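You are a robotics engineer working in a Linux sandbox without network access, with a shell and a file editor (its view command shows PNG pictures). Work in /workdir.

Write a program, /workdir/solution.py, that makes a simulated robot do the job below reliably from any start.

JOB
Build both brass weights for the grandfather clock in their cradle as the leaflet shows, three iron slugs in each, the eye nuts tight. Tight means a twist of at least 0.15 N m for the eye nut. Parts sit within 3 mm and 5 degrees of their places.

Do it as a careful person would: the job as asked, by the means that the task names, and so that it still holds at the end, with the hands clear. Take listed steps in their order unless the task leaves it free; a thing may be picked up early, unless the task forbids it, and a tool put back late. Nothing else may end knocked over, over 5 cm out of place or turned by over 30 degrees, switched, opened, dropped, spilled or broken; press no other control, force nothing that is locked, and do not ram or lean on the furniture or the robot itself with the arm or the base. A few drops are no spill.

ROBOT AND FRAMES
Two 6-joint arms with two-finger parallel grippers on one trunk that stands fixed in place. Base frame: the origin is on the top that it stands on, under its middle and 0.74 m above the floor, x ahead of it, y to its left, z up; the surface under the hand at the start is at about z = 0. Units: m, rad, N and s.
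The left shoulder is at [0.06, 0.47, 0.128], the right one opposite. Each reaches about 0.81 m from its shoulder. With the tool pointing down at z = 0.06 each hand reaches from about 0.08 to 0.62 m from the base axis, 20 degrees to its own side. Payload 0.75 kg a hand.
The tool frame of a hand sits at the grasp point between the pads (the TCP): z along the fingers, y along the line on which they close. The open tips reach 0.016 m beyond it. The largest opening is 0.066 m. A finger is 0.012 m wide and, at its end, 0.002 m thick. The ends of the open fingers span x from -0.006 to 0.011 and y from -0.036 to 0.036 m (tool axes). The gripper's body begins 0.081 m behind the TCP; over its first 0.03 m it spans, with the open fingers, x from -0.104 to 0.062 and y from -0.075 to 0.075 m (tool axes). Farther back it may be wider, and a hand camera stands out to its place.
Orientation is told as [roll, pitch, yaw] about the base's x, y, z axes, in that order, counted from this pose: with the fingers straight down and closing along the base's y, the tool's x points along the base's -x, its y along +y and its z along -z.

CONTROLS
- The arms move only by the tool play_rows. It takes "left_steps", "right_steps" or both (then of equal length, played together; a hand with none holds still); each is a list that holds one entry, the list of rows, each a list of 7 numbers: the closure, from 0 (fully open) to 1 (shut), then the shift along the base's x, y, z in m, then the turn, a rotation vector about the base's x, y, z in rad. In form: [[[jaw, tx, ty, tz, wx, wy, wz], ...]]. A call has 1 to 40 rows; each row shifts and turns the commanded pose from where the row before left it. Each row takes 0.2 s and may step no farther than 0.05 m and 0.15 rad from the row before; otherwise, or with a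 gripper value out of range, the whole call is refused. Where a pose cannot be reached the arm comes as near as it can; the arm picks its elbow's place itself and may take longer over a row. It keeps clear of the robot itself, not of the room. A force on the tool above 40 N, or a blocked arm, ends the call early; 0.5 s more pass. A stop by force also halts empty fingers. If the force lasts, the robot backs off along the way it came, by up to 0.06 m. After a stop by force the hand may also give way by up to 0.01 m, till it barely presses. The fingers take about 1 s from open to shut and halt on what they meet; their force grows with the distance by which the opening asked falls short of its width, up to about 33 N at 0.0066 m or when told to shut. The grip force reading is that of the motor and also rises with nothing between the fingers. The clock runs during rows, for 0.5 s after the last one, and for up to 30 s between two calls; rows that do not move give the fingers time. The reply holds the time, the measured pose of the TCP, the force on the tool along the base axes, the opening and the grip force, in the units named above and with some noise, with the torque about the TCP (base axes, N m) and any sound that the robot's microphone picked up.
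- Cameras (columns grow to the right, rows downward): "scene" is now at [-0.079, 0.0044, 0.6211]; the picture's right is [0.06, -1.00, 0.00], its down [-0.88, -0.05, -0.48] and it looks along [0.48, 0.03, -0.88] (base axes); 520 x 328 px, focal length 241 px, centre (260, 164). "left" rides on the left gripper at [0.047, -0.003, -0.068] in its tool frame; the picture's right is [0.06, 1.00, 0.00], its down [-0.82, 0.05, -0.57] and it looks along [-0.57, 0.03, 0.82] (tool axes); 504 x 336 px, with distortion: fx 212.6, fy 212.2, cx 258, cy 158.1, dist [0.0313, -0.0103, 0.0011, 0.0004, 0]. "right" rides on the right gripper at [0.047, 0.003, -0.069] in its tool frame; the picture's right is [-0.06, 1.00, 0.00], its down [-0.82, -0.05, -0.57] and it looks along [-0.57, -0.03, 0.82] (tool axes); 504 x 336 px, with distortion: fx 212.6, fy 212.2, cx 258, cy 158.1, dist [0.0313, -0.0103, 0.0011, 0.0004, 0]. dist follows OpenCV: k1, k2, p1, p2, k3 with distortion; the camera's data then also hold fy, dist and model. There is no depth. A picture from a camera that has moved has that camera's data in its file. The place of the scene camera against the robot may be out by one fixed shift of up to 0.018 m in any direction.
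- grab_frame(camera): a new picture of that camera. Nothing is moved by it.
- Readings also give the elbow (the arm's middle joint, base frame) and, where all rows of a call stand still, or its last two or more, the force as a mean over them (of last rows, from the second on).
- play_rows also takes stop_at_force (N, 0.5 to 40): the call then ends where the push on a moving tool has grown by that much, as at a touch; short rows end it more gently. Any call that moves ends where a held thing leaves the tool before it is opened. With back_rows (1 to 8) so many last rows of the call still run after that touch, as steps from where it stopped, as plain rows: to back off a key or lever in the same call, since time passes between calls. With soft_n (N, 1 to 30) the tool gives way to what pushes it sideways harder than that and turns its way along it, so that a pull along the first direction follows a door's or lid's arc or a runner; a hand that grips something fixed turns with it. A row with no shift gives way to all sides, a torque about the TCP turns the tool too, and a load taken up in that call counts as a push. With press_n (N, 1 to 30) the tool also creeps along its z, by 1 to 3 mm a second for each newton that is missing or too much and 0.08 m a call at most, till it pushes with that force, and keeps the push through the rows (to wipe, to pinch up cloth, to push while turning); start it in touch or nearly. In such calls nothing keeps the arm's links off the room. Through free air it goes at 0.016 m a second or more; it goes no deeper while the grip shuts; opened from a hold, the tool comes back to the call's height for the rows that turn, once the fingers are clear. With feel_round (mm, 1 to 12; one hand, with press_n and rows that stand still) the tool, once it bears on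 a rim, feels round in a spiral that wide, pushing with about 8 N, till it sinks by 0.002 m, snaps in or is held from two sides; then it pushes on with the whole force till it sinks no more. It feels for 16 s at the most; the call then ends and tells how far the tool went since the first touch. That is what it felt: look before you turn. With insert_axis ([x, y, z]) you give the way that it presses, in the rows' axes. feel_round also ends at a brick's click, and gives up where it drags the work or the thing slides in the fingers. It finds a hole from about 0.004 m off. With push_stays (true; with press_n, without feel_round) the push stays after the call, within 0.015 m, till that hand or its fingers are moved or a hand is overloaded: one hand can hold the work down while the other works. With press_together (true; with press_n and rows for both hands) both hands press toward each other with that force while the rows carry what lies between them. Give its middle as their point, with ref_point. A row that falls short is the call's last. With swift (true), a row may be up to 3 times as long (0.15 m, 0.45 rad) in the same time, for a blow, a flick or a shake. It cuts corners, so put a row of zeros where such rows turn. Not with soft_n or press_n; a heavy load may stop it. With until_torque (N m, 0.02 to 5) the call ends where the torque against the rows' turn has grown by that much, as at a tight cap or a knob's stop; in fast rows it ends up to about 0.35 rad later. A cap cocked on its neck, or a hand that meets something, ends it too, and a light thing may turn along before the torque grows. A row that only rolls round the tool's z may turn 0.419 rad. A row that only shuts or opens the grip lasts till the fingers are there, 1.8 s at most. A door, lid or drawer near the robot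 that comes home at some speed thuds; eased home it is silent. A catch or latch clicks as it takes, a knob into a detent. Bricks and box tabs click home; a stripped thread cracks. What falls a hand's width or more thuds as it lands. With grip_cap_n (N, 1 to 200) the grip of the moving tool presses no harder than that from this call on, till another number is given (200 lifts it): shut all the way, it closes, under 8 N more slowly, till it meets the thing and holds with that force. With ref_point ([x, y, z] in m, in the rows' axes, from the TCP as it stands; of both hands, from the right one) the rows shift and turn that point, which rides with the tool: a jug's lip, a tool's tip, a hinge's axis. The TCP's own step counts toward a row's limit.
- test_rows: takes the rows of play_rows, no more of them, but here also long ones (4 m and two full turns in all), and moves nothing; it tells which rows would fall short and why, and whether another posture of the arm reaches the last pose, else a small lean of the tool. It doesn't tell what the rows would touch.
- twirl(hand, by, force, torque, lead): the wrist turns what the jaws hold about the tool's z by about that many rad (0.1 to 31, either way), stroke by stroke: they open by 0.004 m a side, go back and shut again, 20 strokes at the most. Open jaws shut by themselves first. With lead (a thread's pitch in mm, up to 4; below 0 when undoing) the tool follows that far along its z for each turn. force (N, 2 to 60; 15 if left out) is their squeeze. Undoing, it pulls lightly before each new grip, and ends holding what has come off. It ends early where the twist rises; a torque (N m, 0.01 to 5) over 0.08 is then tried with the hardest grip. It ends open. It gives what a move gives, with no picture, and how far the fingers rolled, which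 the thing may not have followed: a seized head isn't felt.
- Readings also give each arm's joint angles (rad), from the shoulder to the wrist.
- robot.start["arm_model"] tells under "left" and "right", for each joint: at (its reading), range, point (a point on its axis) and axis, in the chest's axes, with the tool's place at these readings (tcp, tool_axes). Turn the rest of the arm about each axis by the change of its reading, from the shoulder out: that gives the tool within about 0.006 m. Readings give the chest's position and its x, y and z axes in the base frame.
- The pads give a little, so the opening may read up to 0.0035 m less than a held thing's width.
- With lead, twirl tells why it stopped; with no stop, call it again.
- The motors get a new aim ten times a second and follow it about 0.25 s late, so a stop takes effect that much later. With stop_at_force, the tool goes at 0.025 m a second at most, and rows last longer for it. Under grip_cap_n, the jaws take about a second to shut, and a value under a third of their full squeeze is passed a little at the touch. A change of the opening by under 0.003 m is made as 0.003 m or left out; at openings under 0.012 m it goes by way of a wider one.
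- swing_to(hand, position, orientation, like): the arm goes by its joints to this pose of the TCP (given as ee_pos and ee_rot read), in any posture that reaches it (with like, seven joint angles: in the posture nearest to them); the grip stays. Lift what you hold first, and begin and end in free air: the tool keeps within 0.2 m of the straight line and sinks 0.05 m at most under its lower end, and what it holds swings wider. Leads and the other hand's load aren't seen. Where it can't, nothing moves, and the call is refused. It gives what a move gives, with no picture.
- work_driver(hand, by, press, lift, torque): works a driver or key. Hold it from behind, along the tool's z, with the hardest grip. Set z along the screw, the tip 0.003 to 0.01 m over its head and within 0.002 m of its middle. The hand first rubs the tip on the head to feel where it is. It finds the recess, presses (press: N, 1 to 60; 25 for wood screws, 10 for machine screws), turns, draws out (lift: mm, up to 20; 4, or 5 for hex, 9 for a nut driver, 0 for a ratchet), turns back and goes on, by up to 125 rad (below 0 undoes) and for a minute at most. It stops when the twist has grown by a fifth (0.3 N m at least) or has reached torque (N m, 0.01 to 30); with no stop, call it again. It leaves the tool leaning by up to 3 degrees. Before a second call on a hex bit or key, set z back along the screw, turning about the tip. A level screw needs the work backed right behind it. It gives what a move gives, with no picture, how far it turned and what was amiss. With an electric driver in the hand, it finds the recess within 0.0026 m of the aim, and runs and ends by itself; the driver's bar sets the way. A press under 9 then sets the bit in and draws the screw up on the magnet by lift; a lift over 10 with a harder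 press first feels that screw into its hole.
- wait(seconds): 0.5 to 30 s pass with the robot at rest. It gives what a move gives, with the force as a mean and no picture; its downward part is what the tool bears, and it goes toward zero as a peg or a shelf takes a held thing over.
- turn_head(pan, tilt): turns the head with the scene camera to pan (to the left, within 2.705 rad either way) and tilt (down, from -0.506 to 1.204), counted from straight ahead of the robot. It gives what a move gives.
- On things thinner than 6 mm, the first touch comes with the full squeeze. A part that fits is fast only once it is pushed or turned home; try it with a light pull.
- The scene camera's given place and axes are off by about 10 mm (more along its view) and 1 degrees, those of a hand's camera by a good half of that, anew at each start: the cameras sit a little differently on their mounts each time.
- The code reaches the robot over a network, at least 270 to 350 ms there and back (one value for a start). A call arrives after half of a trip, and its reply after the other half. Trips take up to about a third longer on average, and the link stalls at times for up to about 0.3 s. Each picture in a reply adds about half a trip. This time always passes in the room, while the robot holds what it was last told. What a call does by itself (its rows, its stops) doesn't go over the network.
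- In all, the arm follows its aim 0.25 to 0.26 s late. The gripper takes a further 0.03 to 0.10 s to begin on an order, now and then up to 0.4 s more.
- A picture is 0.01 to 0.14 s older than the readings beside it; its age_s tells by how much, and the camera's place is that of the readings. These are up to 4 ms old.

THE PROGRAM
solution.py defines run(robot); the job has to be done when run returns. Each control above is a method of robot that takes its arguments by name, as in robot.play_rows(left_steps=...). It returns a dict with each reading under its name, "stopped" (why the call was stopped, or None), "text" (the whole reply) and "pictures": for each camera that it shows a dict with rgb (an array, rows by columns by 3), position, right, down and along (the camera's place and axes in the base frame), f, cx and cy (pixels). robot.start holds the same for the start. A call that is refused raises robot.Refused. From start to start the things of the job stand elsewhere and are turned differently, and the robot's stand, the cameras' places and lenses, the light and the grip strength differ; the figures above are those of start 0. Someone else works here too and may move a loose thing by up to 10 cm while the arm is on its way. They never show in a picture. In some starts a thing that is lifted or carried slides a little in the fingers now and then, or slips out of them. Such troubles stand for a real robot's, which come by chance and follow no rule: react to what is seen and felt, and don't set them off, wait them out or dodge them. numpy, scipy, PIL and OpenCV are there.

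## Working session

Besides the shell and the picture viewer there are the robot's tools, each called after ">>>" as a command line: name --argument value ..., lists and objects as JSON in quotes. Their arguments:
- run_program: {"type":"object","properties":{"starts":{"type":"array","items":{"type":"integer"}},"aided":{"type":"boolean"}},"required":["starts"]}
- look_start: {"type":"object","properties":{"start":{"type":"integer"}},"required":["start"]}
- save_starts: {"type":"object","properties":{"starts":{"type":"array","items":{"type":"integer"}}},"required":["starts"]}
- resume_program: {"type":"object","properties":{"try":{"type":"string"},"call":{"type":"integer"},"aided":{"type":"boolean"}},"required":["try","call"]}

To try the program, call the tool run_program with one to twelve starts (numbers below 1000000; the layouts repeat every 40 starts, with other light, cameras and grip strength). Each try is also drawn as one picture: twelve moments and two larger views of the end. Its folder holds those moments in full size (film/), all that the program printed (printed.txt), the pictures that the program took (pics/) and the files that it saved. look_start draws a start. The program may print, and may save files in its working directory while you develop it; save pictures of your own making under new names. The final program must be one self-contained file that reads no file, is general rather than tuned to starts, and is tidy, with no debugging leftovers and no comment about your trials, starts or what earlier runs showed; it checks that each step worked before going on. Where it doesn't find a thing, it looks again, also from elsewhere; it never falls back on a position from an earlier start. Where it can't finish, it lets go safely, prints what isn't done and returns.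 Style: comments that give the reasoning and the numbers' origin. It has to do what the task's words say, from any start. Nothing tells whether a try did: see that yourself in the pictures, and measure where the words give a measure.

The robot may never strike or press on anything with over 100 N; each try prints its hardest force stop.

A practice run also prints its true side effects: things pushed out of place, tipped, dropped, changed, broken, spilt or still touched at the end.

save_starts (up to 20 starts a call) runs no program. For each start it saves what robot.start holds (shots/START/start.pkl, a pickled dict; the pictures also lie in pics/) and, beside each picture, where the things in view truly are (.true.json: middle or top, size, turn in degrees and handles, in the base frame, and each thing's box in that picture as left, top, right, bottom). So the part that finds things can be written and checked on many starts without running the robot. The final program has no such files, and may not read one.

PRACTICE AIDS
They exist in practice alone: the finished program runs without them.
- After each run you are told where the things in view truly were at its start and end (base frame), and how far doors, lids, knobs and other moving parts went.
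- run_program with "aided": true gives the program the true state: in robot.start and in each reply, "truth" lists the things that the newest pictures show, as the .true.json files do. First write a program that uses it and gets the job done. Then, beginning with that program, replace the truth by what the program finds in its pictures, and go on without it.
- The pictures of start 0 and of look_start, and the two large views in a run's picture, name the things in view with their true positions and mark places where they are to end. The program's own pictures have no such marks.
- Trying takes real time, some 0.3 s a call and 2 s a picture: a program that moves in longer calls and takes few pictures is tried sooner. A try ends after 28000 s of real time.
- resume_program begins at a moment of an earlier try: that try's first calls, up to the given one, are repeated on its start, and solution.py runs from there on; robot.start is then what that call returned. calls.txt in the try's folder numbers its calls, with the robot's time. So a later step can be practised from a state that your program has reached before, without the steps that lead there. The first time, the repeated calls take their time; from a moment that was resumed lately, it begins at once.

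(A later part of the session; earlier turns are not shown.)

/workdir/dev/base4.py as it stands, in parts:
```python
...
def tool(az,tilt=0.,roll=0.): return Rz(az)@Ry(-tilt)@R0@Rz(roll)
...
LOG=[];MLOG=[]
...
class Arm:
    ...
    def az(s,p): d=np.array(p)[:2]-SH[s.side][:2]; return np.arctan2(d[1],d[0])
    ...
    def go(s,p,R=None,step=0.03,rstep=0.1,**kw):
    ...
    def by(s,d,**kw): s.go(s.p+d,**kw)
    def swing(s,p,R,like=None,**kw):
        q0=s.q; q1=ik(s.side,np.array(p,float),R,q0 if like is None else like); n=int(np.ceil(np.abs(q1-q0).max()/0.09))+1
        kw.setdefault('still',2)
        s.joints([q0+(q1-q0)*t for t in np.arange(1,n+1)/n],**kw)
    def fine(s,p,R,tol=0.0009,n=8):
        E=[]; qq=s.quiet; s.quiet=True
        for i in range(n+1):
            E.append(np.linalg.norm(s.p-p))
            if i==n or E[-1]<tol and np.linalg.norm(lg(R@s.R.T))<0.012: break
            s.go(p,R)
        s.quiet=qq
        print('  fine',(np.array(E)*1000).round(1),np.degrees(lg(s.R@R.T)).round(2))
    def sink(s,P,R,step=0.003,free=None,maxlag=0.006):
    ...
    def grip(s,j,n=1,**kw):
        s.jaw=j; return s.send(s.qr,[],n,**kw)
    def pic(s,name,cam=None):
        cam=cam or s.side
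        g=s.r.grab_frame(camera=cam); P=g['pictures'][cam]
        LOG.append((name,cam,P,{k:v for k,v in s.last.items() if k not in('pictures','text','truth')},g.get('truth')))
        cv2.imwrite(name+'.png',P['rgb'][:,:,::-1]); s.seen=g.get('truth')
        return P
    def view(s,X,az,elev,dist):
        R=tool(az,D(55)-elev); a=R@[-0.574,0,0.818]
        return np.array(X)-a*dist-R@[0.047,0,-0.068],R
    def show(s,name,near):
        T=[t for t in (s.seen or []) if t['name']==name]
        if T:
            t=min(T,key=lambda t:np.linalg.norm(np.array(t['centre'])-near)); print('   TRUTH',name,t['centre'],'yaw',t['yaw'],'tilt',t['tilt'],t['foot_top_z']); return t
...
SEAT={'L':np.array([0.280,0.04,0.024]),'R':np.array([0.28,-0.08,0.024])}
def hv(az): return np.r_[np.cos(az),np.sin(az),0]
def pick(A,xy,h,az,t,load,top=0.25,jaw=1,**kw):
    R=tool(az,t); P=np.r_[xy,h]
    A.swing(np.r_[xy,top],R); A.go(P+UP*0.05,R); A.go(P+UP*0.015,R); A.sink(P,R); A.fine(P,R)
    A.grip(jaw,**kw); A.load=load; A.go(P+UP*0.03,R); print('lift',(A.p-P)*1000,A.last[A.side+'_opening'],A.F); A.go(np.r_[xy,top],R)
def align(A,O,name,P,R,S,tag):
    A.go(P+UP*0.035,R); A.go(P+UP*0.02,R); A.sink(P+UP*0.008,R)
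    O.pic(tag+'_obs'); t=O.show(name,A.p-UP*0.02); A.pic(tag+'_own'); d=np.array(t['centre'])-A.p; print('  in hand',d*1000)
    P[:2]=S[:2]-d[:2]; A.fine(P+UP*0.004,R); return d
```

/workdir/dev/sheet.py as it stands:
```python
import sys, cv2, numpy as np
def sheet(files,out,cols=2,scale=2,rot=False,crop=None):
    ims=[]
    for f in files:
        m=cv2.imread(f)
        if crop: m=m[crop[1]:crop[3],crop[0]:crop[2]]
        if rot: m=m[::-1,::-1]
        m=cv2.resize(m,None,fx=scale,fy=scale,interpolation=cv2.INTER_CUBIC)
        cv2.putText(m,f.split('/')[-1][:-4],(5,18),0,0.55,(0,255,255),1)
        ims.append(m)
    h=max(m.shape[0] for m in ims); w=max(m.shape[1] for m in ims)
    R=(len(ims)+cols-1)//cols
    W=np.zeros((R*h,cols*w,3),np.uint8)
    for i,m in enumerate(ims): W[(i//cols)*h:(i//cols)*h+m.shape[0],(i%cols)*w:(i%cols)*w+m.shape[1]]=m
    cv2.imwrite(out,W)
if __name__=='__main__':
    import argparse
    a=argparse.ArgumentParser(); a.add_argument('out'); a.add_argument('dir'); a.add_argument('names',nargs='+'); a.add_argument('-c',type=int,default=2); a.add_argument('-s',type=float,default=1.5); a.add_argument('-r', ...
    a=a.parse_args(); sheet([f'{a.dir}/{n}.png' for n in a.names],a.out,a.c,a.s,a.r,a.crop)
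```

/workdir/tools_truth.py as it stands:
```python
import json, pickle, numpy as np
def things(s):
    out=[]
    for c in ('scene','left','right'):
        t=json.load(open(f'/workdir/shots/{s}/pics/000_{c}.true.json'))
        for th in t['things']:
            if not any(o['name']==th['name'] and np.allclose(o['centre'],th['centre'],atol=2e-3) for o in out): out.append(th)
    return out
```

View /workdir/start0/pics/000_scene.png

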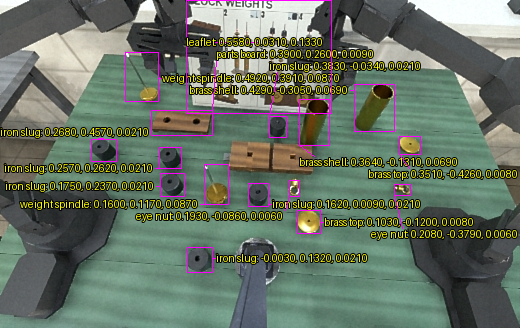

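```bash
cd /workdir && ls runs runs/005* runs/014* | head -120; cat runs/014*/solution.py 2>/dev/null | tail -60; python3 -c "
from tools_truth import *
for t in things(0): print(t)
"
```

```text
runs:
002_start1
004_start0
005_start0
006_start0
006_start13
006_start29
007_start0
008_start0
008_start13
009_start0
010_start0
011_start0
012_start0
013_start0
014_start0
015_start0
016_start0

runs/005_start0:
calls.txt
cradle_a.png
cradle_b.png
film
film.png
g_diag.png
g_front.png
g_palm.png
g_side.png
g_side_shut.png
log.pkl
nut_end.png
nut_hi.png
nut_side.png
nut_top.png
own_half.png
own_shut.png
pics
printed.txt
shell_a.png
slug_hi.png
slug_top.png
solution.py
spA_hi.png
spA_low.png
spA_mid.png
spA_tip.png
spA_tip2.png
top_a.png
top_b.png

runs/014_start0:
calls.txt
film
film.png
log.pkl
mlog.pkl
pics
printed.txt
sh_obs.png
sh_obs3.png
sh_obs4.png
sh_own.png
sl0_obs.png
sl0_obs3.png
sl0_obs4.png
sl0_own.png
sl1_obs.png
sl1_obs3.png
sl1_obs4.png
sl1_own.png
sl2_obs.png
sl2_obs3.png
sl2_obs4.png
sl2_own.png
solution.py
top_close.png
top_obs.png
top_obs3.png
top_obs4.png
top_own.png
        cam=cam or s.side
        g=s.r.grab_frame(camera=cam); P=g['pictures'][cam]
        LOG.append((name,cam,P,{k:v for k,v in s.last.items() if k not in('pictures','text','truth')},g.get('truth')))
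        cv2.imwrite(name+'.png',P['rgb'][:,:,::-1]); s.seen=g.get('truth')
        return P
    def view(s,X,az,elev,dist):
        R=tool(az,D(55)-elev); a=R@[-0.574,0,0.818]
        return np.array(X)-a*dist-R@[0.047,0,-0.068],R
    def show(s,name,near):
        T=[t for t in (s.seen or []) if t['name']==name]
        if T:
            t=min(T,key=lambda t:np.linalg.norm(np.array(t['centre'])-near)); print('   TRUTH',name,t['centre'],'yaw',t['yaw'],'tilt',t['tilt'],t['foot_top_z']); return t
def run(robot):
    try: main(robot)
    finally: pickle.dump(LOG,open('log.pkl','wb')); pickle.dump(MLOG,open('mlog.pkl','wb'))
SEAT={'L':np.array([0.280,0.04,0.024]),'R':np.array([0.28,-0.08,0.024])}

def hv(az): return np.r_[np.cos(az),np.sin(az),0]
def pick(A,xy,h,az,t,load,top=0.25,jaw=1,**kw):
    R=tool(az,t); P=np.r_[xy,h]
    A.swing(np.r_[xy,top],R); A.go(P+UP*0.05,R); A.go(P+UP*0.015,R); A.sink(P,R); A.fine(P,R)
    A.grip(jaw,**kw); A.load=load; A.go(P+UP*0.03,R); print('lift',(A.p-P)*1000,A.last[A.side+'_opening'],A.F); A.go(np.r_[xy,top],R)
def align(A,O,name,P,R,S,tag):
    A.go(P+UP*0.035,R); A.go(P+UP*0.02,R); A.sink(P+UP*0.008,R)
    O.pic(tag+'_obs'); t=O.show(name,A.p-UP*0.02); A.pic(tag+'_own'); d=np.array(t['centre'])-A.p; print('  in hand',d*1000)
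    P[:2]=S[:2]-d[:2]; A.fine(P+UP*0.004,R); return d
def main(robot):
    L=Arm(robot,'left'); Rr=Arm(robot,'right'); L.quiet=Rr.quiet=True; S=SEAT['R']; t=D(42)
    for k,(xy,az0) in enumerate([((0.175,0.237),-64),((0.257,0.262),-46),((0.162,0.009),-77)]):
        h=0.027; pick(L,xy,h,D(az0),t,5.7)
        R=tool(D(-50),t); P=np.r_[S[:2],0.185+h]
        d=align(L,Rr,'iron slug',P,R,S,f'sl{k}')
        L.sink(P-UP*0.02,R,step=0.003,free=P[2]); zf=0.033+0.042*k+0.021-d[2]
        L.sink(np.r_[P[:2],zf+0.006],R,step=0.015,free=0,maxlag=0.015)
        L.sink(np.r_[P[:2],zf-0.01],R,step=0.003,free=1,maxlag=0.004)
        Rr.pic(f'sl{k}_obs3'); Rr.show('iron slug',L.p); Rr.show('weight spindle',S+UP*0.09)
        L.quiet=False; L.note(''); L.load=0; L.by(UP*0.002); L.grip(0)
        L.by(UP*0.03); L.go(np.r_[P[:2],0.25],R); L.quiet=True
        Rr.pic(f'sl{k}_obs4'); Rr.show('iron slug',np.r_[S[:2],zf]); Rr.show('weight spindle',SEAT['L'])
    L.go([0.25,0.2,0.32],tool(D(-60),D(20))); L.swing(*L.view([0.28,-0.08,0.17],D(-50),D(30),0.25))
    print('CALLS',len(MLOG)+len(LOG))
    Rr.go([0.3,-0.25,0.33],tool(D(40),D(30)))
    h=0.115; pick(Rr,(0.429,-0.305),h,D(24),t,1.2,top=0.32,grip_cap_n=15)
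    R=tool(D(55),t); P=np.r_[S[:2],0.159+h]
    Rr.go(P+UP*0.06,R)
    d=align(Rr,L,'brass shell',P,R,S,'sh')
    Rr.sink(P-UP*0.02,R,step=0.003,free=P[2]); zf=0.029+0.069-d[2]
    Rr.sink(np.r_[P[:2],zf+0.012],R,step=0.015,free=0,maxlag=0.015)
    Rr.sink(np.r_[P[:2],zf-0.01],R,step=0.002,free=1,maxlag=0.005)
    L.pic('sh_obs3'); L.show('brass shell',Rr.p); Rr.load=0; Rr.by(UP*0.003); Rr.grip(0); Rr.by(UP*0.03); Rr.go(np.r_[P[:2],0.25],R)
    L.pic('sh_obs4'); L.show('brass shell',S)
    print('CALLS',len(MLOG)+len(LOG))
    h=0.020; pick(Rr,(0.351,-0.426),h,D(9),D(35),1.5,grip_cap_n=200)
    R=tool(D(55),D(35)); P=np.r_[S[:2],0.185+h]
    d=align(Rr,L,'brass top',P,R,S,'top')
    Rr.sink(P-UP*0.035,R,step=0.002,free=P[2],maxlag=0.005)
    L.pic('top_obs3'); L.show('brass top',Rr.p); Rr.load=0; Rr.by(UP*0.003); Rr.grip(0); Rr.by(UP*0.03); Rr.go(np.r_[P[:2],0.27],R)
    L.pic('top_obs4'); L.show('brass top',S+UP*0.17); L.show('brass shell',S)
    Rr.go(*Rr.view([0.28,-0.08,0.18],D(55),D(35),0.13)); Rr.pic('top_close')
    print('CALLS',len(MLOG)+len(LOG))
{'name': 'weight spindle', 'centre': [0.492, 0.391, 0.087], 'size': [0.057, 0.057, 0.175], 'yaw': 69.0, 'tilt': 0, 'foot_top_z': [0.0, 0.175], 'box': [125, 52, 158, 101]}
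{'name': 'iron slug', 'centre': [0.175, 0.237, 0.021], 'size': [0.049, 0.049, 0.042], 'yaw': 1.0, 'tilt': 0, 'foot_top_z': [0.0, 0.042], 'box': [160, 173, 184, 196]}
{'name': 'iron slug', 'centre': [0.268, 0.457, 0.021], 'size': [0.049, 0.049, 0.042], 'yaw': -2.0, 'tilt': 0, 'foot_top_z': [0.0, 0.042], 'box': [91, 139, 116, 161]}
{'name': 'iron slug', 'centre': [0.162, 0.009, 0.021], 'size': [0.049, 0.049, 0.042], 'yaw': 44.0, 'tilt': 0, 'foot_top_z': [0.0, 0.042], 'box': [248, 183, 268, 206]}
{'name': 'brass shell', 'centre': [0.364, -0.131, 0.069], 'size': [0.056, 0.056, 0.138], 'yaw': -153.0, 'tilt': 0, 'foot_top_z': [0.0, 0.138], 'box': [299, 99, 329, 145]}
{'name': 'brass top', 'centre': [0.351, -0.426, 0.008], 'size': [0.057, 0.057, 0.015], 'yaw': -176.0, 'tilt': 0, 'foot_top_z': [0.0, 0.015], 'box': [399, 136, 420, 154]}
{'name': 'weight spindle', 'centre': [0.16, 0.117, 0.087], 'size': [0.057, 0.057, 0.175], 'yaw': -7.0, 'tilt': 0, 'foot_top_z': [0.0, 0.175], 'box': [204, 164, 228, 204]}
{'name': 'iron slug', 'centre': [-0.003, 0.132, 0.021], 'size': [0.049, 0.049, 0.042], 'yaw': -162.0, 'tilt': 0, 'foot_top_z': [0.0, 0.042], 'box': [187, 247, 212, 272]}
{'name': 'iron slug', 'centre': [0.257, 0.262, 0.021], 'size': [0.049, 0.049, 0.042], 'yaw': -21.0, 'tilt': 0, 'foot_top_z': [0.0, 0.042], 'box': [159, 147, 181, 168]}
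{'name': 'iron slug', 'centre': [0.383, -0.034, 0.021], 'size': [0.049, 0.049, 0.042], 'yaw': -165.0, 'tilt': 0, 'foot_top_z': [0.0, 0.042], 'box': [269, 116, 286, 137]}
{'name': 'brass shell', 'centre': [0.429, -0.305, 0.069], 'size': [0.056, 0.056, 0.138], 'yaw': -112.0, 'tilt': 0, 'foot_top_z': [0.0, 0.138], 'box': [354, 84, 394, 131]}
{'name': 'brass top', 'centre': [0.103, -0.12, 0.008], 'size': [0.057, 0.057, 0.015], 'yaw': 139.0, 'tilt': 0, 'foot_top_z': [0.0, 0.015], 'box': [297, 210, 320, 233]}
{'name': 'eye nut', 'centre': [0.208, -0.379, 0.006], 'size': [0.029, 0.021, 0.042], 'yaw': -3.0, 'tilt': 103, 'foot_top_z': [-0.008, 0.021], 'box': [394, 184, 410, 195]}
{'name': 'eye nut', 'centre': [0.193, -0.086, 0.006], 'size': [0.029, 0.021, 0.042], 'yaw': -95.0, 'tilt': 103, 'foot_top_z': [-0.008, 0.021], 'box': [289, 180, 299, 196]}
{'name': 'parts board', 'centre': [0.39, 0.26, 0.009], 'size': [0.17, 0.072, 0.018], 'yaw': -90.0, 'tilt': 0, 'foot_top_z': [0.0, 0.018], 'box': [151, 110, 212, 135]}
{'name': 'leaflet', 'centre': [0.558, 0.031, 0.133], 'size': [0.42, 0.193, 0.265], 'yaw': -91.0, 'tilt': 0, 'foot_top_z': [0.0, 0.265], 'box': [186, 0, 331, 113]}
```

```bash
cd /workdir && python3 dev/sheet.py /tmp/n.png runs/005_start0 nut_end nut_hi nut_side nut_top -c 2 -s 3 -r --crop 150 60 370 230; python3 dev/sheet.py /tmp/n2.png runs/014_start0 top_close top_obs4 -c 2 -s 1.5 -r
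```

```text
(no output)
```

View /tmp/n.png

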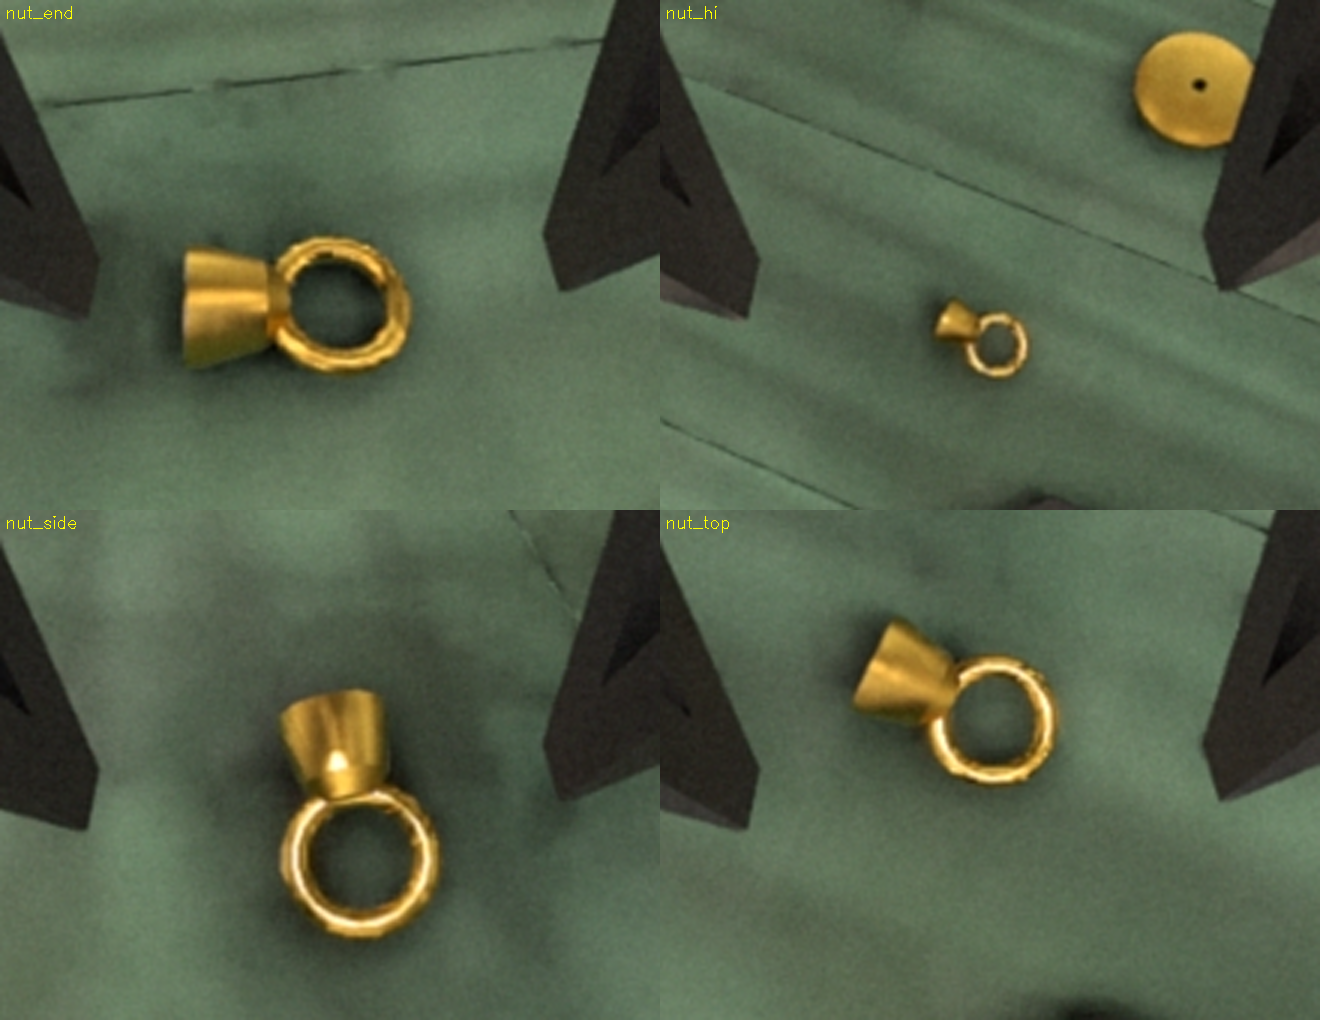

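View /tmp/n2.png

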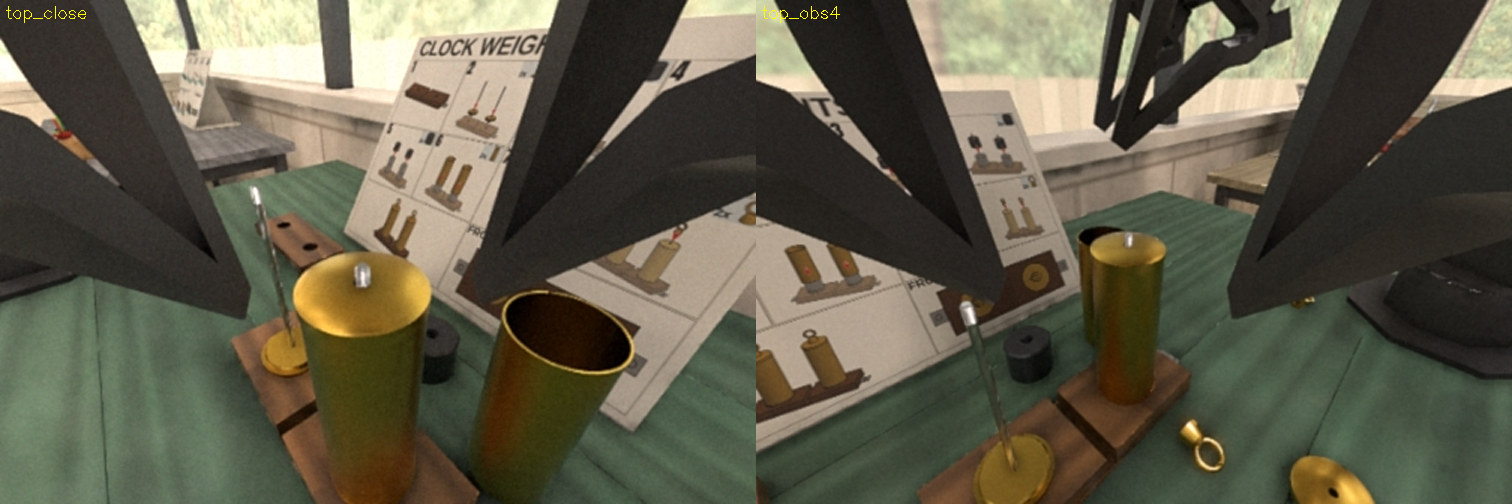

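```bash
cd /workdir && for r in 011 012 013; do echo == $r; sed -n '/^def main/,$p' runs/${r}_start0/solution.py; done; cat runs/014_start0/printed.txt | cut -c1-260 | tail -32
```

```text
== 011
def main(robot):
    L=Arm(robot,'left'); L.quiet=True; rng=np.random.default_rng(0)
    R=tool(-1.1,D(40)); P=np.array([0.28,0.04,0.27])
    L.go(P,R,learn=0); q0=L.c.copy()
    def tag(t): MLOG[-1]=MLOG[-1][:1]+(t,)+MLOG[-1][2:]+(np.array(L.last['left_joint angles'])[IDX],)
    p0,R=fk('left',q0)
    for size,n in [(0.1,10),(0.2,5),(0.4,3),(0.7,2),(1.2,1),(3,1),(0.2,1),(0.4,1),(0.7,1)]:
        p=p0.copy(); d=np.array([0,0.5,-0.866]); L.send([ik('left',p-d*0.02,R,q0),q0],1)
        for i in range(14):
            cs=[]
            for k in range(n): p=p+d*size/1000; cs.append(ik('left',p,R,q0))
            L.send(cs,1); tag(f't{size}x{n}')
    for size,n in [(0.2,10),(0.5,4),(1,2),(2,1),(4,1),(10,1)]:
        R2=R.copy(); L.send([ik('left',p0,R@Rz(-0.05),q0),q0],1)
        for i in range(14):
            cs=[]
            for k in range(n): R2=R2@Rz(size/1000); cs.append(ik('left',p0,R2,q0))
            L.send(cs,1); tag(f'r{size}x{n}')
== 012
def main(robot):
    L=Arm(robot,'left'); Rr=Arm(robot,'right'); L.quiet=Rr.quiet=True
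    Rr.go([0.33,-0.3,0.3],tool(0.6,0.3)); Rr.swing(*Rr.view([0.28,-0.02,0.11],D(75),D(30),0.3))
    for k,(xy,yaw,seat) in enumerate([((0.16,0.117),-7,'R'),((0.492,0.391),69,'L')]):
        t=D(40); S=SEAT[seat]; h=0.09
        azp=D(-68); az0=L.az(xy); az0+=((azp+D(yaw+1)-az0+D(45))%D(90))-D(45); print('az',np.degrees([az0,azp]))
        R=tool(az0,t); P=np.r_[xy,h]; back=hv(az0)*0.045
        L.swing(P-back+UP*0.15,R); L.go(P-back,R); L.go(P-back*0.3,R); L.fine(P,R); L.pic(f'sp{k}_pre'); L.show('weight spindle',P)
        L.grip(1); L.load=1.2; L.go(P+UP*0.13,R); L.pic(f'sp{k}_up'); t=L.show('weight spindle',P); print(L.p)
        R=tool(azp,D(40)); P=S+UP*h
        L.go(np.r_[S[:2],0.22],R); L.go(P+UP*0.04,R); L.go(P+UP*0.02,R); L.sink(P+UP*0.004,R); L.fine(P+UP*0.004,R)
        Rr.pic(f'sp{k}_obs1'); t=Rr.show('weight spindle',S+UP*0.09)
        P[:2]+=S[:2]-t['centre'][:2]; L.fine(P+UP*0.003,R);Rr.pic(f'sp{k}_obs1'); t=Rr.show('weight spindle',S+UP*0.09)
        L.sink(P-UP*0.02,R,step=0.002,free=P[2])
        Rr.pic(f'sp{k}_obs2'); Rr.show('weight spindle',S+UP*0.09)
        L.load=0; L.by(UP*0.003); L.quiet=False; L.note(''); L.grip(0.5)
        L.by(-hv(azp)*0.05+UP*0.02); L.by(UP*0.17); L.grip(0); L.quiet=True
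        Rr.pic(f'sp{k}_obs3'); Rr.show('weight spindle',S+UP*0.09)
    print('CALLS',len(MLOG)+len(LOG))
    for k,(xy,seat) in enumerate([((0.175,0.237),'R'),((0.257,0.262),'L')]):
        t=D(42); S=SEAT[seat]; h=0.027; az0=L.az(xy); azp=D(-62)
        R=tool(az0,t); P=np.r_[xy,h]
        L.swing(P+UP*0.2,R); L.go(P+UP*0.05,R); L.go(P+UP*0.015,R); L.sink(P,R); L.fine(P,R); L.pic(f'sl{k}_pre')
        L.quiet=False
        L.grip(1); L.load=5.7; L.by(UP*0.0); L.go(P+UP*0.03,R); L.go(P+UP*0.23,R); L.pic(f'sl{k}_up'); L.show('iron slug',L.p); print(L.p)
        R=tool(azp,t); P=np.r_[S[:2],0.185+h]
        L.go(P+UP*0.04,R); L.go(P+UP*0.02,R); L.quiet=True; L.sink(P+UP*0.006,R); L.fine(P+UP*0.006,R)
        Rr.pic(f'sl{k}_obs1'); Rr.show('iron slug',L.p); L.pic(f'sl{k}_own1')
        L.sink(P-UP*0.02,R,step=0.003,free=P[2])
        Rr.pic(f'sl{k}_obs2'); Rr.show('iron slug',L.p); Rr.show('weight spindle',S+UP*0.09)
        L.sink(np.r_[S[:2],0.024+h],R,step=0.01,free=1,maxlag=0.015)
        Rr.pic(f'sl{k}_obs3'); Rr.show('iron slug',L.p); Rr.show('weight spindle',S+UP*0.09)
        L.quiet=False; L.note(''); L.load=0; L.by(UP*0.012); L.grip(0)
        L.by(-hv(azp)*0.05+UP*0.02); L.by(UP*0.19); L.quiet=True
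        Rr.pic(f'sl{k}_obs4'); Rr.show('iron slug',S)
== 013
def main(robot):
    L=Arm(robot,'left'); L.quiet=True
    R=tool(-1.1,D(40)); P=np.array([0.28,0.04,0.27])
    L.go(P,R)
    def row(d,n=1,still=1):
        Arm.last=robot.play_rows(left_steps=[[[0,*d,0,0,0]]*n+[[0]*7]*still]); return np.array(Arm.last['left_ee_pos'])*1000
    for name,d in (('tan',[0.89,0.45,0]),('rad',[0.45,-0.89,0]),('down',[0,0,-1])):
        d=np.array(d); row(d*0.01,2); p0=row(d*0.002,3)
        for st,n in ((0.0003,30),(0.001,16),(-0.001,24)):
            out=[]
            for i in range(n): p=row(d*st); out.append((p-p0)@d); p0=p
            print(name,st,' '.join('%.1f'%x for x in out))
 l 402.5 p [281.2 -83.7 146.5] z [ 0.428 -0.512 -0.745] F [-0.8, 2.5, 3.5] T [-0.05, -0.25, -0.1] o 0.0475 32.9  
 l 403.8 p [280.3 -82.3 143.1] z [ 0.422 -0.504 -0.754] F [-0.4, -2.2, 3.0] T [0.11, -0.06, -0.04] o 0.0655 0.1  
 l 405.2 p [280.4 -79.9 158.5] z [ 0.418 -0.48  -0.771] F [0.5, 0.5, -3.7] T [-0.09, -0.01, 0.03] o 0.0655 0.1  
 l 407.1 p [282.1 -85.6 255.1] z [ 0.427 -0.522 -0.739] F [-1.1, 3.6, -3.7] T [-0.06, -0.03, 0.05] o 0.0655 0.1  
   TRUTH iron slug [0.28, -0.08, 0.138] yaw 73.0 tilt 0 [0.117, 0.159]
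   TRUTH weight spindle [0.28, 0.04, 0.097] yaw 0.0 tilt 0 [0.01, 0.185]
CALLS 169
  sink -0.6,1.6,13.2|2.0 0.1,-0.4,10.8|2.5 0.2,-0.8,7.2|2.0 1.7,-1.2,4.0|3.4 0.7,0.1,1.5|3.3 0.4,-1.4,-0.3|1.7
  fine [1.5 1.2 0.8] [-0.45 -0.11 -0.21]
lift [-1.1907  0.0328 25.7376] 0.0549 [ 0.2  1.6 -6.6]
  sink -0.6,0.2,9.4|1.9 -1.2,-0.3,6.9|1.4 0.0,-0.6,3.4|2.0 0.8,-1.8,2.6|-0.2 2.0,-1.7,0.6|1.9 -0.1,-0.2,0.2|1.5
   TRUTH brass shell [0.279, -0.083, 0.239] yaw -81.0 tilt 2 [0.169, 0.309]
  in hand [ -0.8795  -2.7722 -43.1669]
  fine [5.2 4.9 2.9 1.8 0.9] [-0.09  0.19 -0.12]
  sink 0.7,0.7,25.0|0.7 -0.2,-0.8,21.8|0.3 0.1,-0.7,20.9|1.4 0.3,-0.8,18.4|0.7 0.5,-1.0,15.7|1.1 0.3,-1.0,13.1|1.0 0.4,-1.4,9.4|1.5 0.5,-1.2,7.5|2.1 0.7,-1.1,4.9|1.9 0.7,-1.4,2.4|1.6 0.4,-1.8,-0.6|1.1
  sink 1.1,-0.7,85.0|2.3 0.3,-0.3,69.5|1.5 0.0,0.3,54.8|1.1 -0.3,-0.9,41.0|2.4 -0.8,0.1,25.1|2.6 -0.2,-0.4,12.2|1.5 0.2,0.6,-2.1|2.0
  sink 0.3,0.6,17.7|1.7 0.3,0.5,16.0|2.0 0.4,0.1,14.0|1.9 0.4,0.1,12.2|1.5 0.3,-0.1,11.1|2.5 0.5,0.4,11.0|3.3 1.4,1.5,10.6|4.3 1.8,1.8,10.6|7.1
   TRUTH brass shell [0.28, -0.079, 0.098] yaw -81.0 tilt 0 [0.029, 0.167]
   TRUTH brass shell [0.28, -0.079, 0.098] yaw -81.0 tilt 0 [0.029, 0.167]
CALLS 231
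  sink -0.5,-1.3,12.0|2.4 0.4,0.1,9.1|3.2 -1.9,-3.1,5.4|0.7 -1.9,-2.4,4.4|2.7 -0.9,3.5,1.1|2.9 -0.7,2.4,0.7|11.8 -0.1,0.7,1.0|12.5 0.2,0.2,0.5|27.0
  fine [0.6 0.7] [ 0.16 -0.   -0.4 ]
lift [-1.4985 -3.7574  3.4299] 0.0547 [ 1.4 -1.7 -5.2]
  sink -1.7,0.5,9.5|0.6 -1.4,0.8,6.7|1.6 1.2,0.4,3.3|1.6 1.0,-0.7,0.1|1.2
   TRUTH brass top [0.278, -0.085, 0.2] yaw -128.0 tilt 0 [0.193, 0.208]
  in hand [ -3.0141  -4.3394 -13.0538]
  fine [6.7 1.1 3.7 2.9 2.2 2.9 2.7 3.6 2.8] [-0.24 -0.14 -0.58]
  sink 0.8,1.6,38.8|-1.2 0.4,1.6,38.3|0.2 1.1,-1.2,36.1|-0.3 0.1,-0.5,35.6|1.4 -1.2,0.1,34.3|0.0 -1.1,0.5,34.3|1.4 -1.2,0.6,33.2|1.9 -1.6,-0.0,30.3|2.3 -1.4,-0.2,28.8|2.3 -1.5,-0.1,27.3|2.7 -1.4,0.2,24.8|2.5 -1.3,-0.0,22.8|2.8 -1.3,-0.1,20.5|1.7 -1.1,-0.4,18.8
   TRUTH brass top [0.28, -0.079, 0.169] yaw -128.0 tilt 0 [0.161, 0.176]
   TRUTH brass top [0.28, -0.079, 0.169] yaw -128.0 tilt 0 [0.161, 0.176]
   TRUTH brass shell [0.28, -0.079, 0.098] yaw -81.0 tilt 0 [0.029, 0.167]
CALLS 291
```

```bash
cd /workdir && cat > dev/exp_stack.py <<'EOF'
def stack(robot,L,Rr):
    S=SEAT['R']
    Rr.go([0.33,-0.3,0.3],tool(0.6,0.3)); Rr.swing(*Rr.view([0.28,-0.02,0.11],D(75),D(30),0.3))
    xy,yaw=(0.16,0.117),-7
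    t=D(40); h=0.09
    azp=D(-68); az0=L.az(xy); az0+=((azp+D(yaw+1)-az0+D(45))%D(90))-D(45)
    R=tool(az0,t); P=np.r_[xy,h]; back=hv(az0)*0.045
    L.swing(P-back+UP*0.15,R); L.go(P-back,R); L.go(P-back*0.3,R); L.fine(P,R)
    L.grip(1); L.load=1.2; L.go(P+UP*0.13,R)
    R=tool(azp,D(40)); P=S+UP*h
    L.go(np.r_[S[:2],0.22],R); L.go(P+UP*0.04,R); L.go(P+UP*0.02,R); L.sink(P+UP*0.004,R); L.fine(P+UP*0.004,R)
    Rr.pic('sp_obs1'); t=Rr.show('weight spindle',S+UP*0.09)
    P[:2]+=S[:2]-t['centre'][:2]; L.fine(P+UP*0.003,R)
    L.sink(P-UP*0.02,R,step=0.002,free=P[2])
    L.load=0; L.by(UP*0.003); L.grip(0); L.by(UP*0.03); L.go(np.r_[S[:2],0.25],R)
    Rr.pic('sp_obs3'); Rr.show('weight spindle',S+UP*0.09)
    t=D(42)
    for k,(xy,az0) in enumerate([((0.175,0.237),-64),((0.257,0.262),-46),((0.162,0.009),-77)]):
        h=0.027; pick(L,xy,h,D(az0),t,5.7)
        R=tool(D(-50),t); P=np.r_[S[:2],0.185+h]
        d=align(L,Rr,'iron slug',P,R,S,f'sl{k}')
        L.sink(P-UP*0.02,R,step=0.003,free=P[2]); zf=0.033+0.042*k+0.021-d[2]
        L.sink(np.r_[P[:2],zf+0.006],R,step=0.015,free=0,maxlag=0.015)
        L.sink(np.r_[P[:2],zf-0.01],R,step=0.003,free=1,maxlag=0.004)
        L.load=0; L.by(UP*0.002); L.grip(0)
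        L.by(UP*0.03); L.go(np.r_[P[:2],0.25],R)
    L.go([0.25,0.2,0.32],tool(D(-60),D(20))); L.swing(*L.view([0.28,-0.08,0.17],D(-50),D(30),0.25))
    Rr.go([0.3,-0.25,0.33],tool(D(40),D(30)))
    h=0.115; pick(Rr,(0.429,-0.305),h,D(24),t,1.2,top=0.32,grip_cap_n=15)
    R=tool(D(55),t); P=np.r_[S[:2],0.159+h]
    Rr.go(P+UP*0.06,R)
    d=align(Rr,L,'brass shell',P,R,S,'sh')
    Rr.sink(P-UP*0.02,R,step=0.003,free=P[2]); zf=0.029+0.069-d[2]
    Rr.sink(np.r_[P[:2],zf+0.012],R,step=0.015,free=0,maxlag=0.015)
    Rr.sink(np.r_[P[:2],zf-0.01],R,step=0.002,free=1,maxlag=0.005)
    Rr.load=0; Rr.by(UP*0.003); Rr.grip(0); Rr.by(UP*0.03); Rr.go(np.r_[P[:2],0.25],R)
    h=0.023; pick(Rr,(0.351-0.006,-0.426-0.001),h,D(9),D(35),1.5,grip_cap_n=200)
    R=tool(D(55),D(35)); P=np.r_[S[:2],0.185+h]
    d=align(Rr,L,'brass top',P,R,S,'top')
    Rr.sink(P-UP*0.035,R,step=0.002,free=P[2],maxlag=0.005)
    Rr.load=0; Rr.by(UP*0.003); Rr.grip(0); Rr.by(UP*0.03); Rr.go(np.r_[P[:2],0.27],R)
    L.pic('top_obs4'); L.show('brass top',S+UP*0.17); L.show('brass shell',S)
    print('CALLS',len(MLOG)+len(LOG))
EOF
cat dev/base4.py dev/exp_stack.py - > solution.py <<'EOF'
def main(robot):
    L=Arm(robot,'left'); Rr=Arm(robot,'right'); L.quiet=Rr.quiet=True
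    stack(robot,L,Rr)
    L.swing([0.2,0.25,0.3],tool(D(-60),D(20)))
    c=np.array([0.193,-0.086,0.009]); az=D(-5); c=c+hv(az)*0.013
    R=tool(az,D(42)); P=c-R[:,2]*0.0115
    Rr.jaw=0.3
    Rr.swing([0.2,-0.2,0.27],tool(D(20),D(20))); Rr.swing(P+UP*0.12,R); Rr.go(P+UP*0.04,R); Rr.go(P+UP*0.015,R); Rr.sink(P,R,step=0.002); Rr.pic('n_pre'); Rr.show('eye nut',c)
    Rr.quiet=False; Rr.grip(1); Rr.quiet=True; Rr.go(P+UP*0.04,R); Rr.go(P+UP*0.12,R); Rr.pic('n_up'); t=Rr.show('eye nut',Rr.p); print(Rr.p, Rr.last['right_opening'])
    print('CALLS',len(MLOG)+len(LOG))
EOF
```

```text
(no output)
```

>>> run_program --starts '[0]' --aided true

```text
start 0: the program ran to its end; ended at 499 s after 336 calls; force stops 0; side effects: cw eye1 is still touched; picture: runs/017_start0/film.png
truly, at the start (base frame, m): weight spindle middle [0.492, 0.391, 0.087], turned 69.0 degrees; iron slug middle [0.175, 0.237, 0.021], turned 1.0 degrees; iron slug middle [0.268, 0.457, 0.021], turned -2.0 degrees; iron slug middle [0.162, 0.009, 0.021], turned 44.0 degrees; brass shell middle [0.364, -0.131, 0.069], turned -153.0 degrees; brass top middle [0.351, -0.426, 0.008], turned -176.0 degrees; weight spindle middle [0.16, 0.117, 0.087], turned -7.0 degrees; iron slug middle [-0.003, 0.132, 0.021], turned -162.0 degrees; iron slug middle [0.257, 0.262, 0.021], turned -21.0 degrees; iron slug middle [0.383, -0.034, 0.021], turned -165.0 degrees; brass shell middle [0.429, -0.305, 0.069], turned -112.0 degrees; brass top middle [0.103, -0.12, 0.008], turned 139.0 degrees; eye nut middle [0.208, -0.379, 0.006], turned -3.0 degrees; eye nut middle [0.193, -0.086, 0.006], turned -95.0 degrees; parts board middle [0.39, 0.26, 0.009], turned -90.0 degrees; leaflet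 middle [0.558, 0.031, 0.133], turned -91.0 degrees
truly, at the end (base frame, m): weight spindle middle [0.492, 0.391, 0.087], turned 69.0 degrees; iron slug middle [0.268, 0.457, 0.021], turned -2.0 degrees; iron slug middle [0.28, -0.08, 0.138], turned 73.0 degrees; brass shell middle [0.364, -0.131, 0.069], turned -153.0 degrees; brass top middle [0.27, -0.079, 0.186], turned -121.0 degrees; weight spindle middle [0.28, -0.08, 0.097], turned 0.0 degrees; iron slug middle [-0.003, 0.132, 0.021], turned -162.0 degrees; iron slug middle [0.383, -0.034, 0.021], turned -165.0 degrees; brass shell middle [0.28, -0.08, 0.098], turned -84.0 degrees; brass top middle [0.103, -0.12, 0.008], turned 139.0 degrees; eye nut middle [0.208, -0.379, 0.006], turned -3.0 degrees; eye nut middle [0.192, -0.084, 0.123], turned -95.0 degrees; parts board middle [0.39, 0.26, 0.009], turned -90.0 degrees; leaflet middle [0.558, 0.031, 0.133], turned -91.0 degrees
9  0.28]
  sink 0.4,-0.9,22.0|-4.7 0.7,-1.1,21.9|-2.5 0.3,-0.3,16.2|-1.7 0.0,-0.2,12.9|-1.5 0.7,0.2,7.7|-2.9 0.7,0.3,5.7|-3.8 0.3,0.6,1.7|-2.2 0.3,0.4,1.1|-2.8 0.1,0.5,0.2|-2.5
  sink 0.2,0.1,27.3|-1.5 -0.6,0.1,12.1|-2.0 0.1,0.5,0.7|-2.2 0.1,0.3,-1.4|-1.8
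  sink 0.1,-0.1,12.2|-0.6 0.1,-0.2,9.9|-0.1 0.2,-0.7,9.9|1.5 0.3,-1.6,9.6|4.6
  sink 0.1,-0.4,12.2|2.4 0.6,1.2,8.5|2.8 -0.8,1.9,5.9|2.4 0.3,-0.9,3.5|3.0 0.3,-1.3,-1.2|1.6
  fine [1.8 2.4 1.5 2.9 1.5 0.6] [ 0.04 -0.11  0.19]
lift [-0.8863  2.585  29.441 ] 0.0547 [ 0.4  0.9 -5.9]
  sink -0.7,0.5,9.7|1.7 -0.7,-0.6,7.4|0.8 -0.1,-0.0,4.2|1.8 3.4,-2.5,3.0|0.5 -0.7,-0.3,0.6|2.2 -0.6,-0.0,0.6|1.2 -1.5,0.6,-0.6|-0.8
   TRUTH brass shell [0.276, -0.083, 0.235] yaw -81.0 tilt 0 [0.166, 0.304]
  in hand [ -2.4513  -3.5949 -46.3817]
  fine [6.  4.5 2.5 2.2 2.  2.2 2.  1.7 1.3] [0.49 0.15 0.25]
  sink 1.1,-1.6,22.4|-0.9 2.1,-2.1,21.3|1.5 -0.4,0.1,16.8|1.6 -0.0,0.6,14.2|0.8 -0.2,0.7,11.5|0.4 -0.6,0.4,7.5|0.4 -0.5,0.3,5.3|0.9 -0.8,0.1,1.0|1.5 -0.7,0.1,0.5|1.9
  sink -0.5,0.4,82.7|1.8 -0.9,-0.5,68.3|1.6 0.6,-0.2,53.1|1.8 0.2,0.4,38.6|1.3 0.2,-1.0,23.3|1.8 0.9,0.3,7.9|1.0 0.3,-0.8,0.1|2.0
  sink 0.5,-0.7,20.2|2.4 0.6,-0.5,18.3|1.7 0.5,-0.9,16.7|1.0 0.5,-0.7,15.0|0.8 0.6,-0.7,13.1|1.4 -0.5,-0.5,11.2|2.2 -0.5,-0.3,9.7|2.2 -0.3,0.1,9.6|5.1 0.5,0.8,9.4|6.2 0.8,1.1,9.3|7.6
  sink 0.3,0.9,12.7|2.7 0.3,-1.0,10.1|2.4 0.3,-1.2,6.6|3.4 -0.4,-0.8,3.3|2.3 -1.2,-0.6,1.1|1.2 -1.7,1.2,0.5|0.9 -2.2,2.5,0.5|2.8 -1.9,4.1,0.2|3.2
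  fine [4.6 4.7 2.2 2.6 1.  3.2 2.9 0.9 0.4] [ 0.68  0.03 -0.3 ]
lift [ 2.2166 -7.6244  8.445 ] 0.0557 [ 0.1 -2.1 -0.7]
  sink 
   TRUTH brass top [0.354, -0.428, 0.021] yaw -177.0 tilt 3 [0.011, 0.03]
  in hand [  8.2121   1.7135 -13.2205]
  fine [397.7 398.6  14.3  11.2   5.    3.3   0.8] [ 0.29 -0.22  0.29]
  sink 2.2,-1.5,35.3|0.1 0.6,0.5,35.6|2.1 -0.5,0.5,33.2|2.8 -0.4,0.9,33.2|4.6 0.0,2.1,33.3|7.0 0.2,2.4,33.2|8.6
   TRUTH brass top [0.27, -0.079, 0.186] yaw -121.0 tilt 43 [0.154, 0.218]
   TRUTH brass shell [0.28, -0.08, 0.098] yaw -84.0 tilt 0 [0.029, 0.167]
CALLS 318
  sink 0.5,-0.1,11.9|2.5 1.0,-2.6,8.3|1.4 0.8,-1.2,5.5|0.8 1.2,-0.2,3.8|1.5 0.5,0.1,1.7|2.1 0.4,0.7,1.9|4.0 0.4,0.8,1.9|6.2 0.4,0.8,1.9|11.3
   TRUTH eye nut [0.193, -0.086, 0.006] yaw -95.0 tilt 103 [-0.008, 0.021]
 r 495.0 p [198.2 -85.   19.6] z [ 0.673 -0.048 -0.738] F [-1.5, 0.1, 10.2] T [-0.17, -0.1, -0.16] o 0.0197 33.1  
   TRUTH eye nut [0.192, -0.084, 0.123] yaw -95.0 tilt 102 [0.107, 0.139]
[ 0.1974 -0.0845  0.1358] 0.0197
CALLS 336
```

```bash
cd /workdir && sed -i 's/pick(Rr,(0.351-0.006,-0.426-0.001),h,D(9),D(35),1.5,grip_cap_n=200)/pick(Rr,(0.351-0.004,-0.426-0.005),h,D(50),D(35),1.5,grip_cap_n=200)/' dev/exp_stack.py && cat dev/base4.py dev/exp_stack.py - > solution.py <<'EOF'
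def main(robot):
    L=Arm(robot,'left'); Rr=Arm(robot,'right'); L.quiet=Rr.quiet=True
    stack(robot,L,Rr)
    L.swing([0.2,0.25,0.3],tool(D(-60),D(20)))
    c=np.array([0.193,-0.086,0.009]); az=D(-5); c=c+hv(az)*0.013
    R=tool(az,D(42)); P=c-R[:,2]*0.0115+UP*0.002
    Rr.jaw=0.3
    Rr.swing([0.2,-0.2,0.27],tool(D(20),D(20))); Rr.swing(P+UP*0.12,R); Rr.go(P+UP*0.04,R); Rr.go(P+UP*0.015,R); Rr.sink(P,R,step=0.002,maxlag=0.003); Rr.pic('n_pre'); Rr.show('eye nut',c)
    Rr.quiet=False; Rr.grip(1); Rr.quiet=True; Rr.go(P+UP*0.04,R); Rr.go(P+UP*0.12,R); Rr.pic('n_up'); t=Rr.show('eye nut',Rr.p); print(Rr.p, Rr.last['right_opening'])
    # stand it up
    X=np.array([0.23,-0.27,0]); az2=D(180-5+0)
    Rr.swing([0.2,-0.25,0.16],tool(az,D(0)))
    R2=tool(D(-75),D(-44))
    Rr.swing(np.r_[X[:2],0.12],R2); print(np.degrees(Rr.q))
    Rr.pic('n_turned'); t=Rr.show('eye nut',Rr.p); print(Rr.p)
    P=np.r_[X[:2],0.015]
    Rr.go(P+UP*0.04,R2); Rr.go(P+UP*0.02,R2); Rr.sink(P,R2,step=0.002,maxlag=0.003); Rr.pic('n_down'); t=Rr.show('eye nut',Rr.p); print(Rr.p)
    Rr.grip(0.3); Rr.pic('n_open'); t=Rr.show('eye nut',Rr.p); Rr.by(UP*0.03); Rr.by(UP*0.1); Rr.pic('n_stood'); t=Rr.show('eye nut',Rr.p)
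    print('CALLS',len(MLOG)+len(LOG))
EOF
```

```text
(no output)
```

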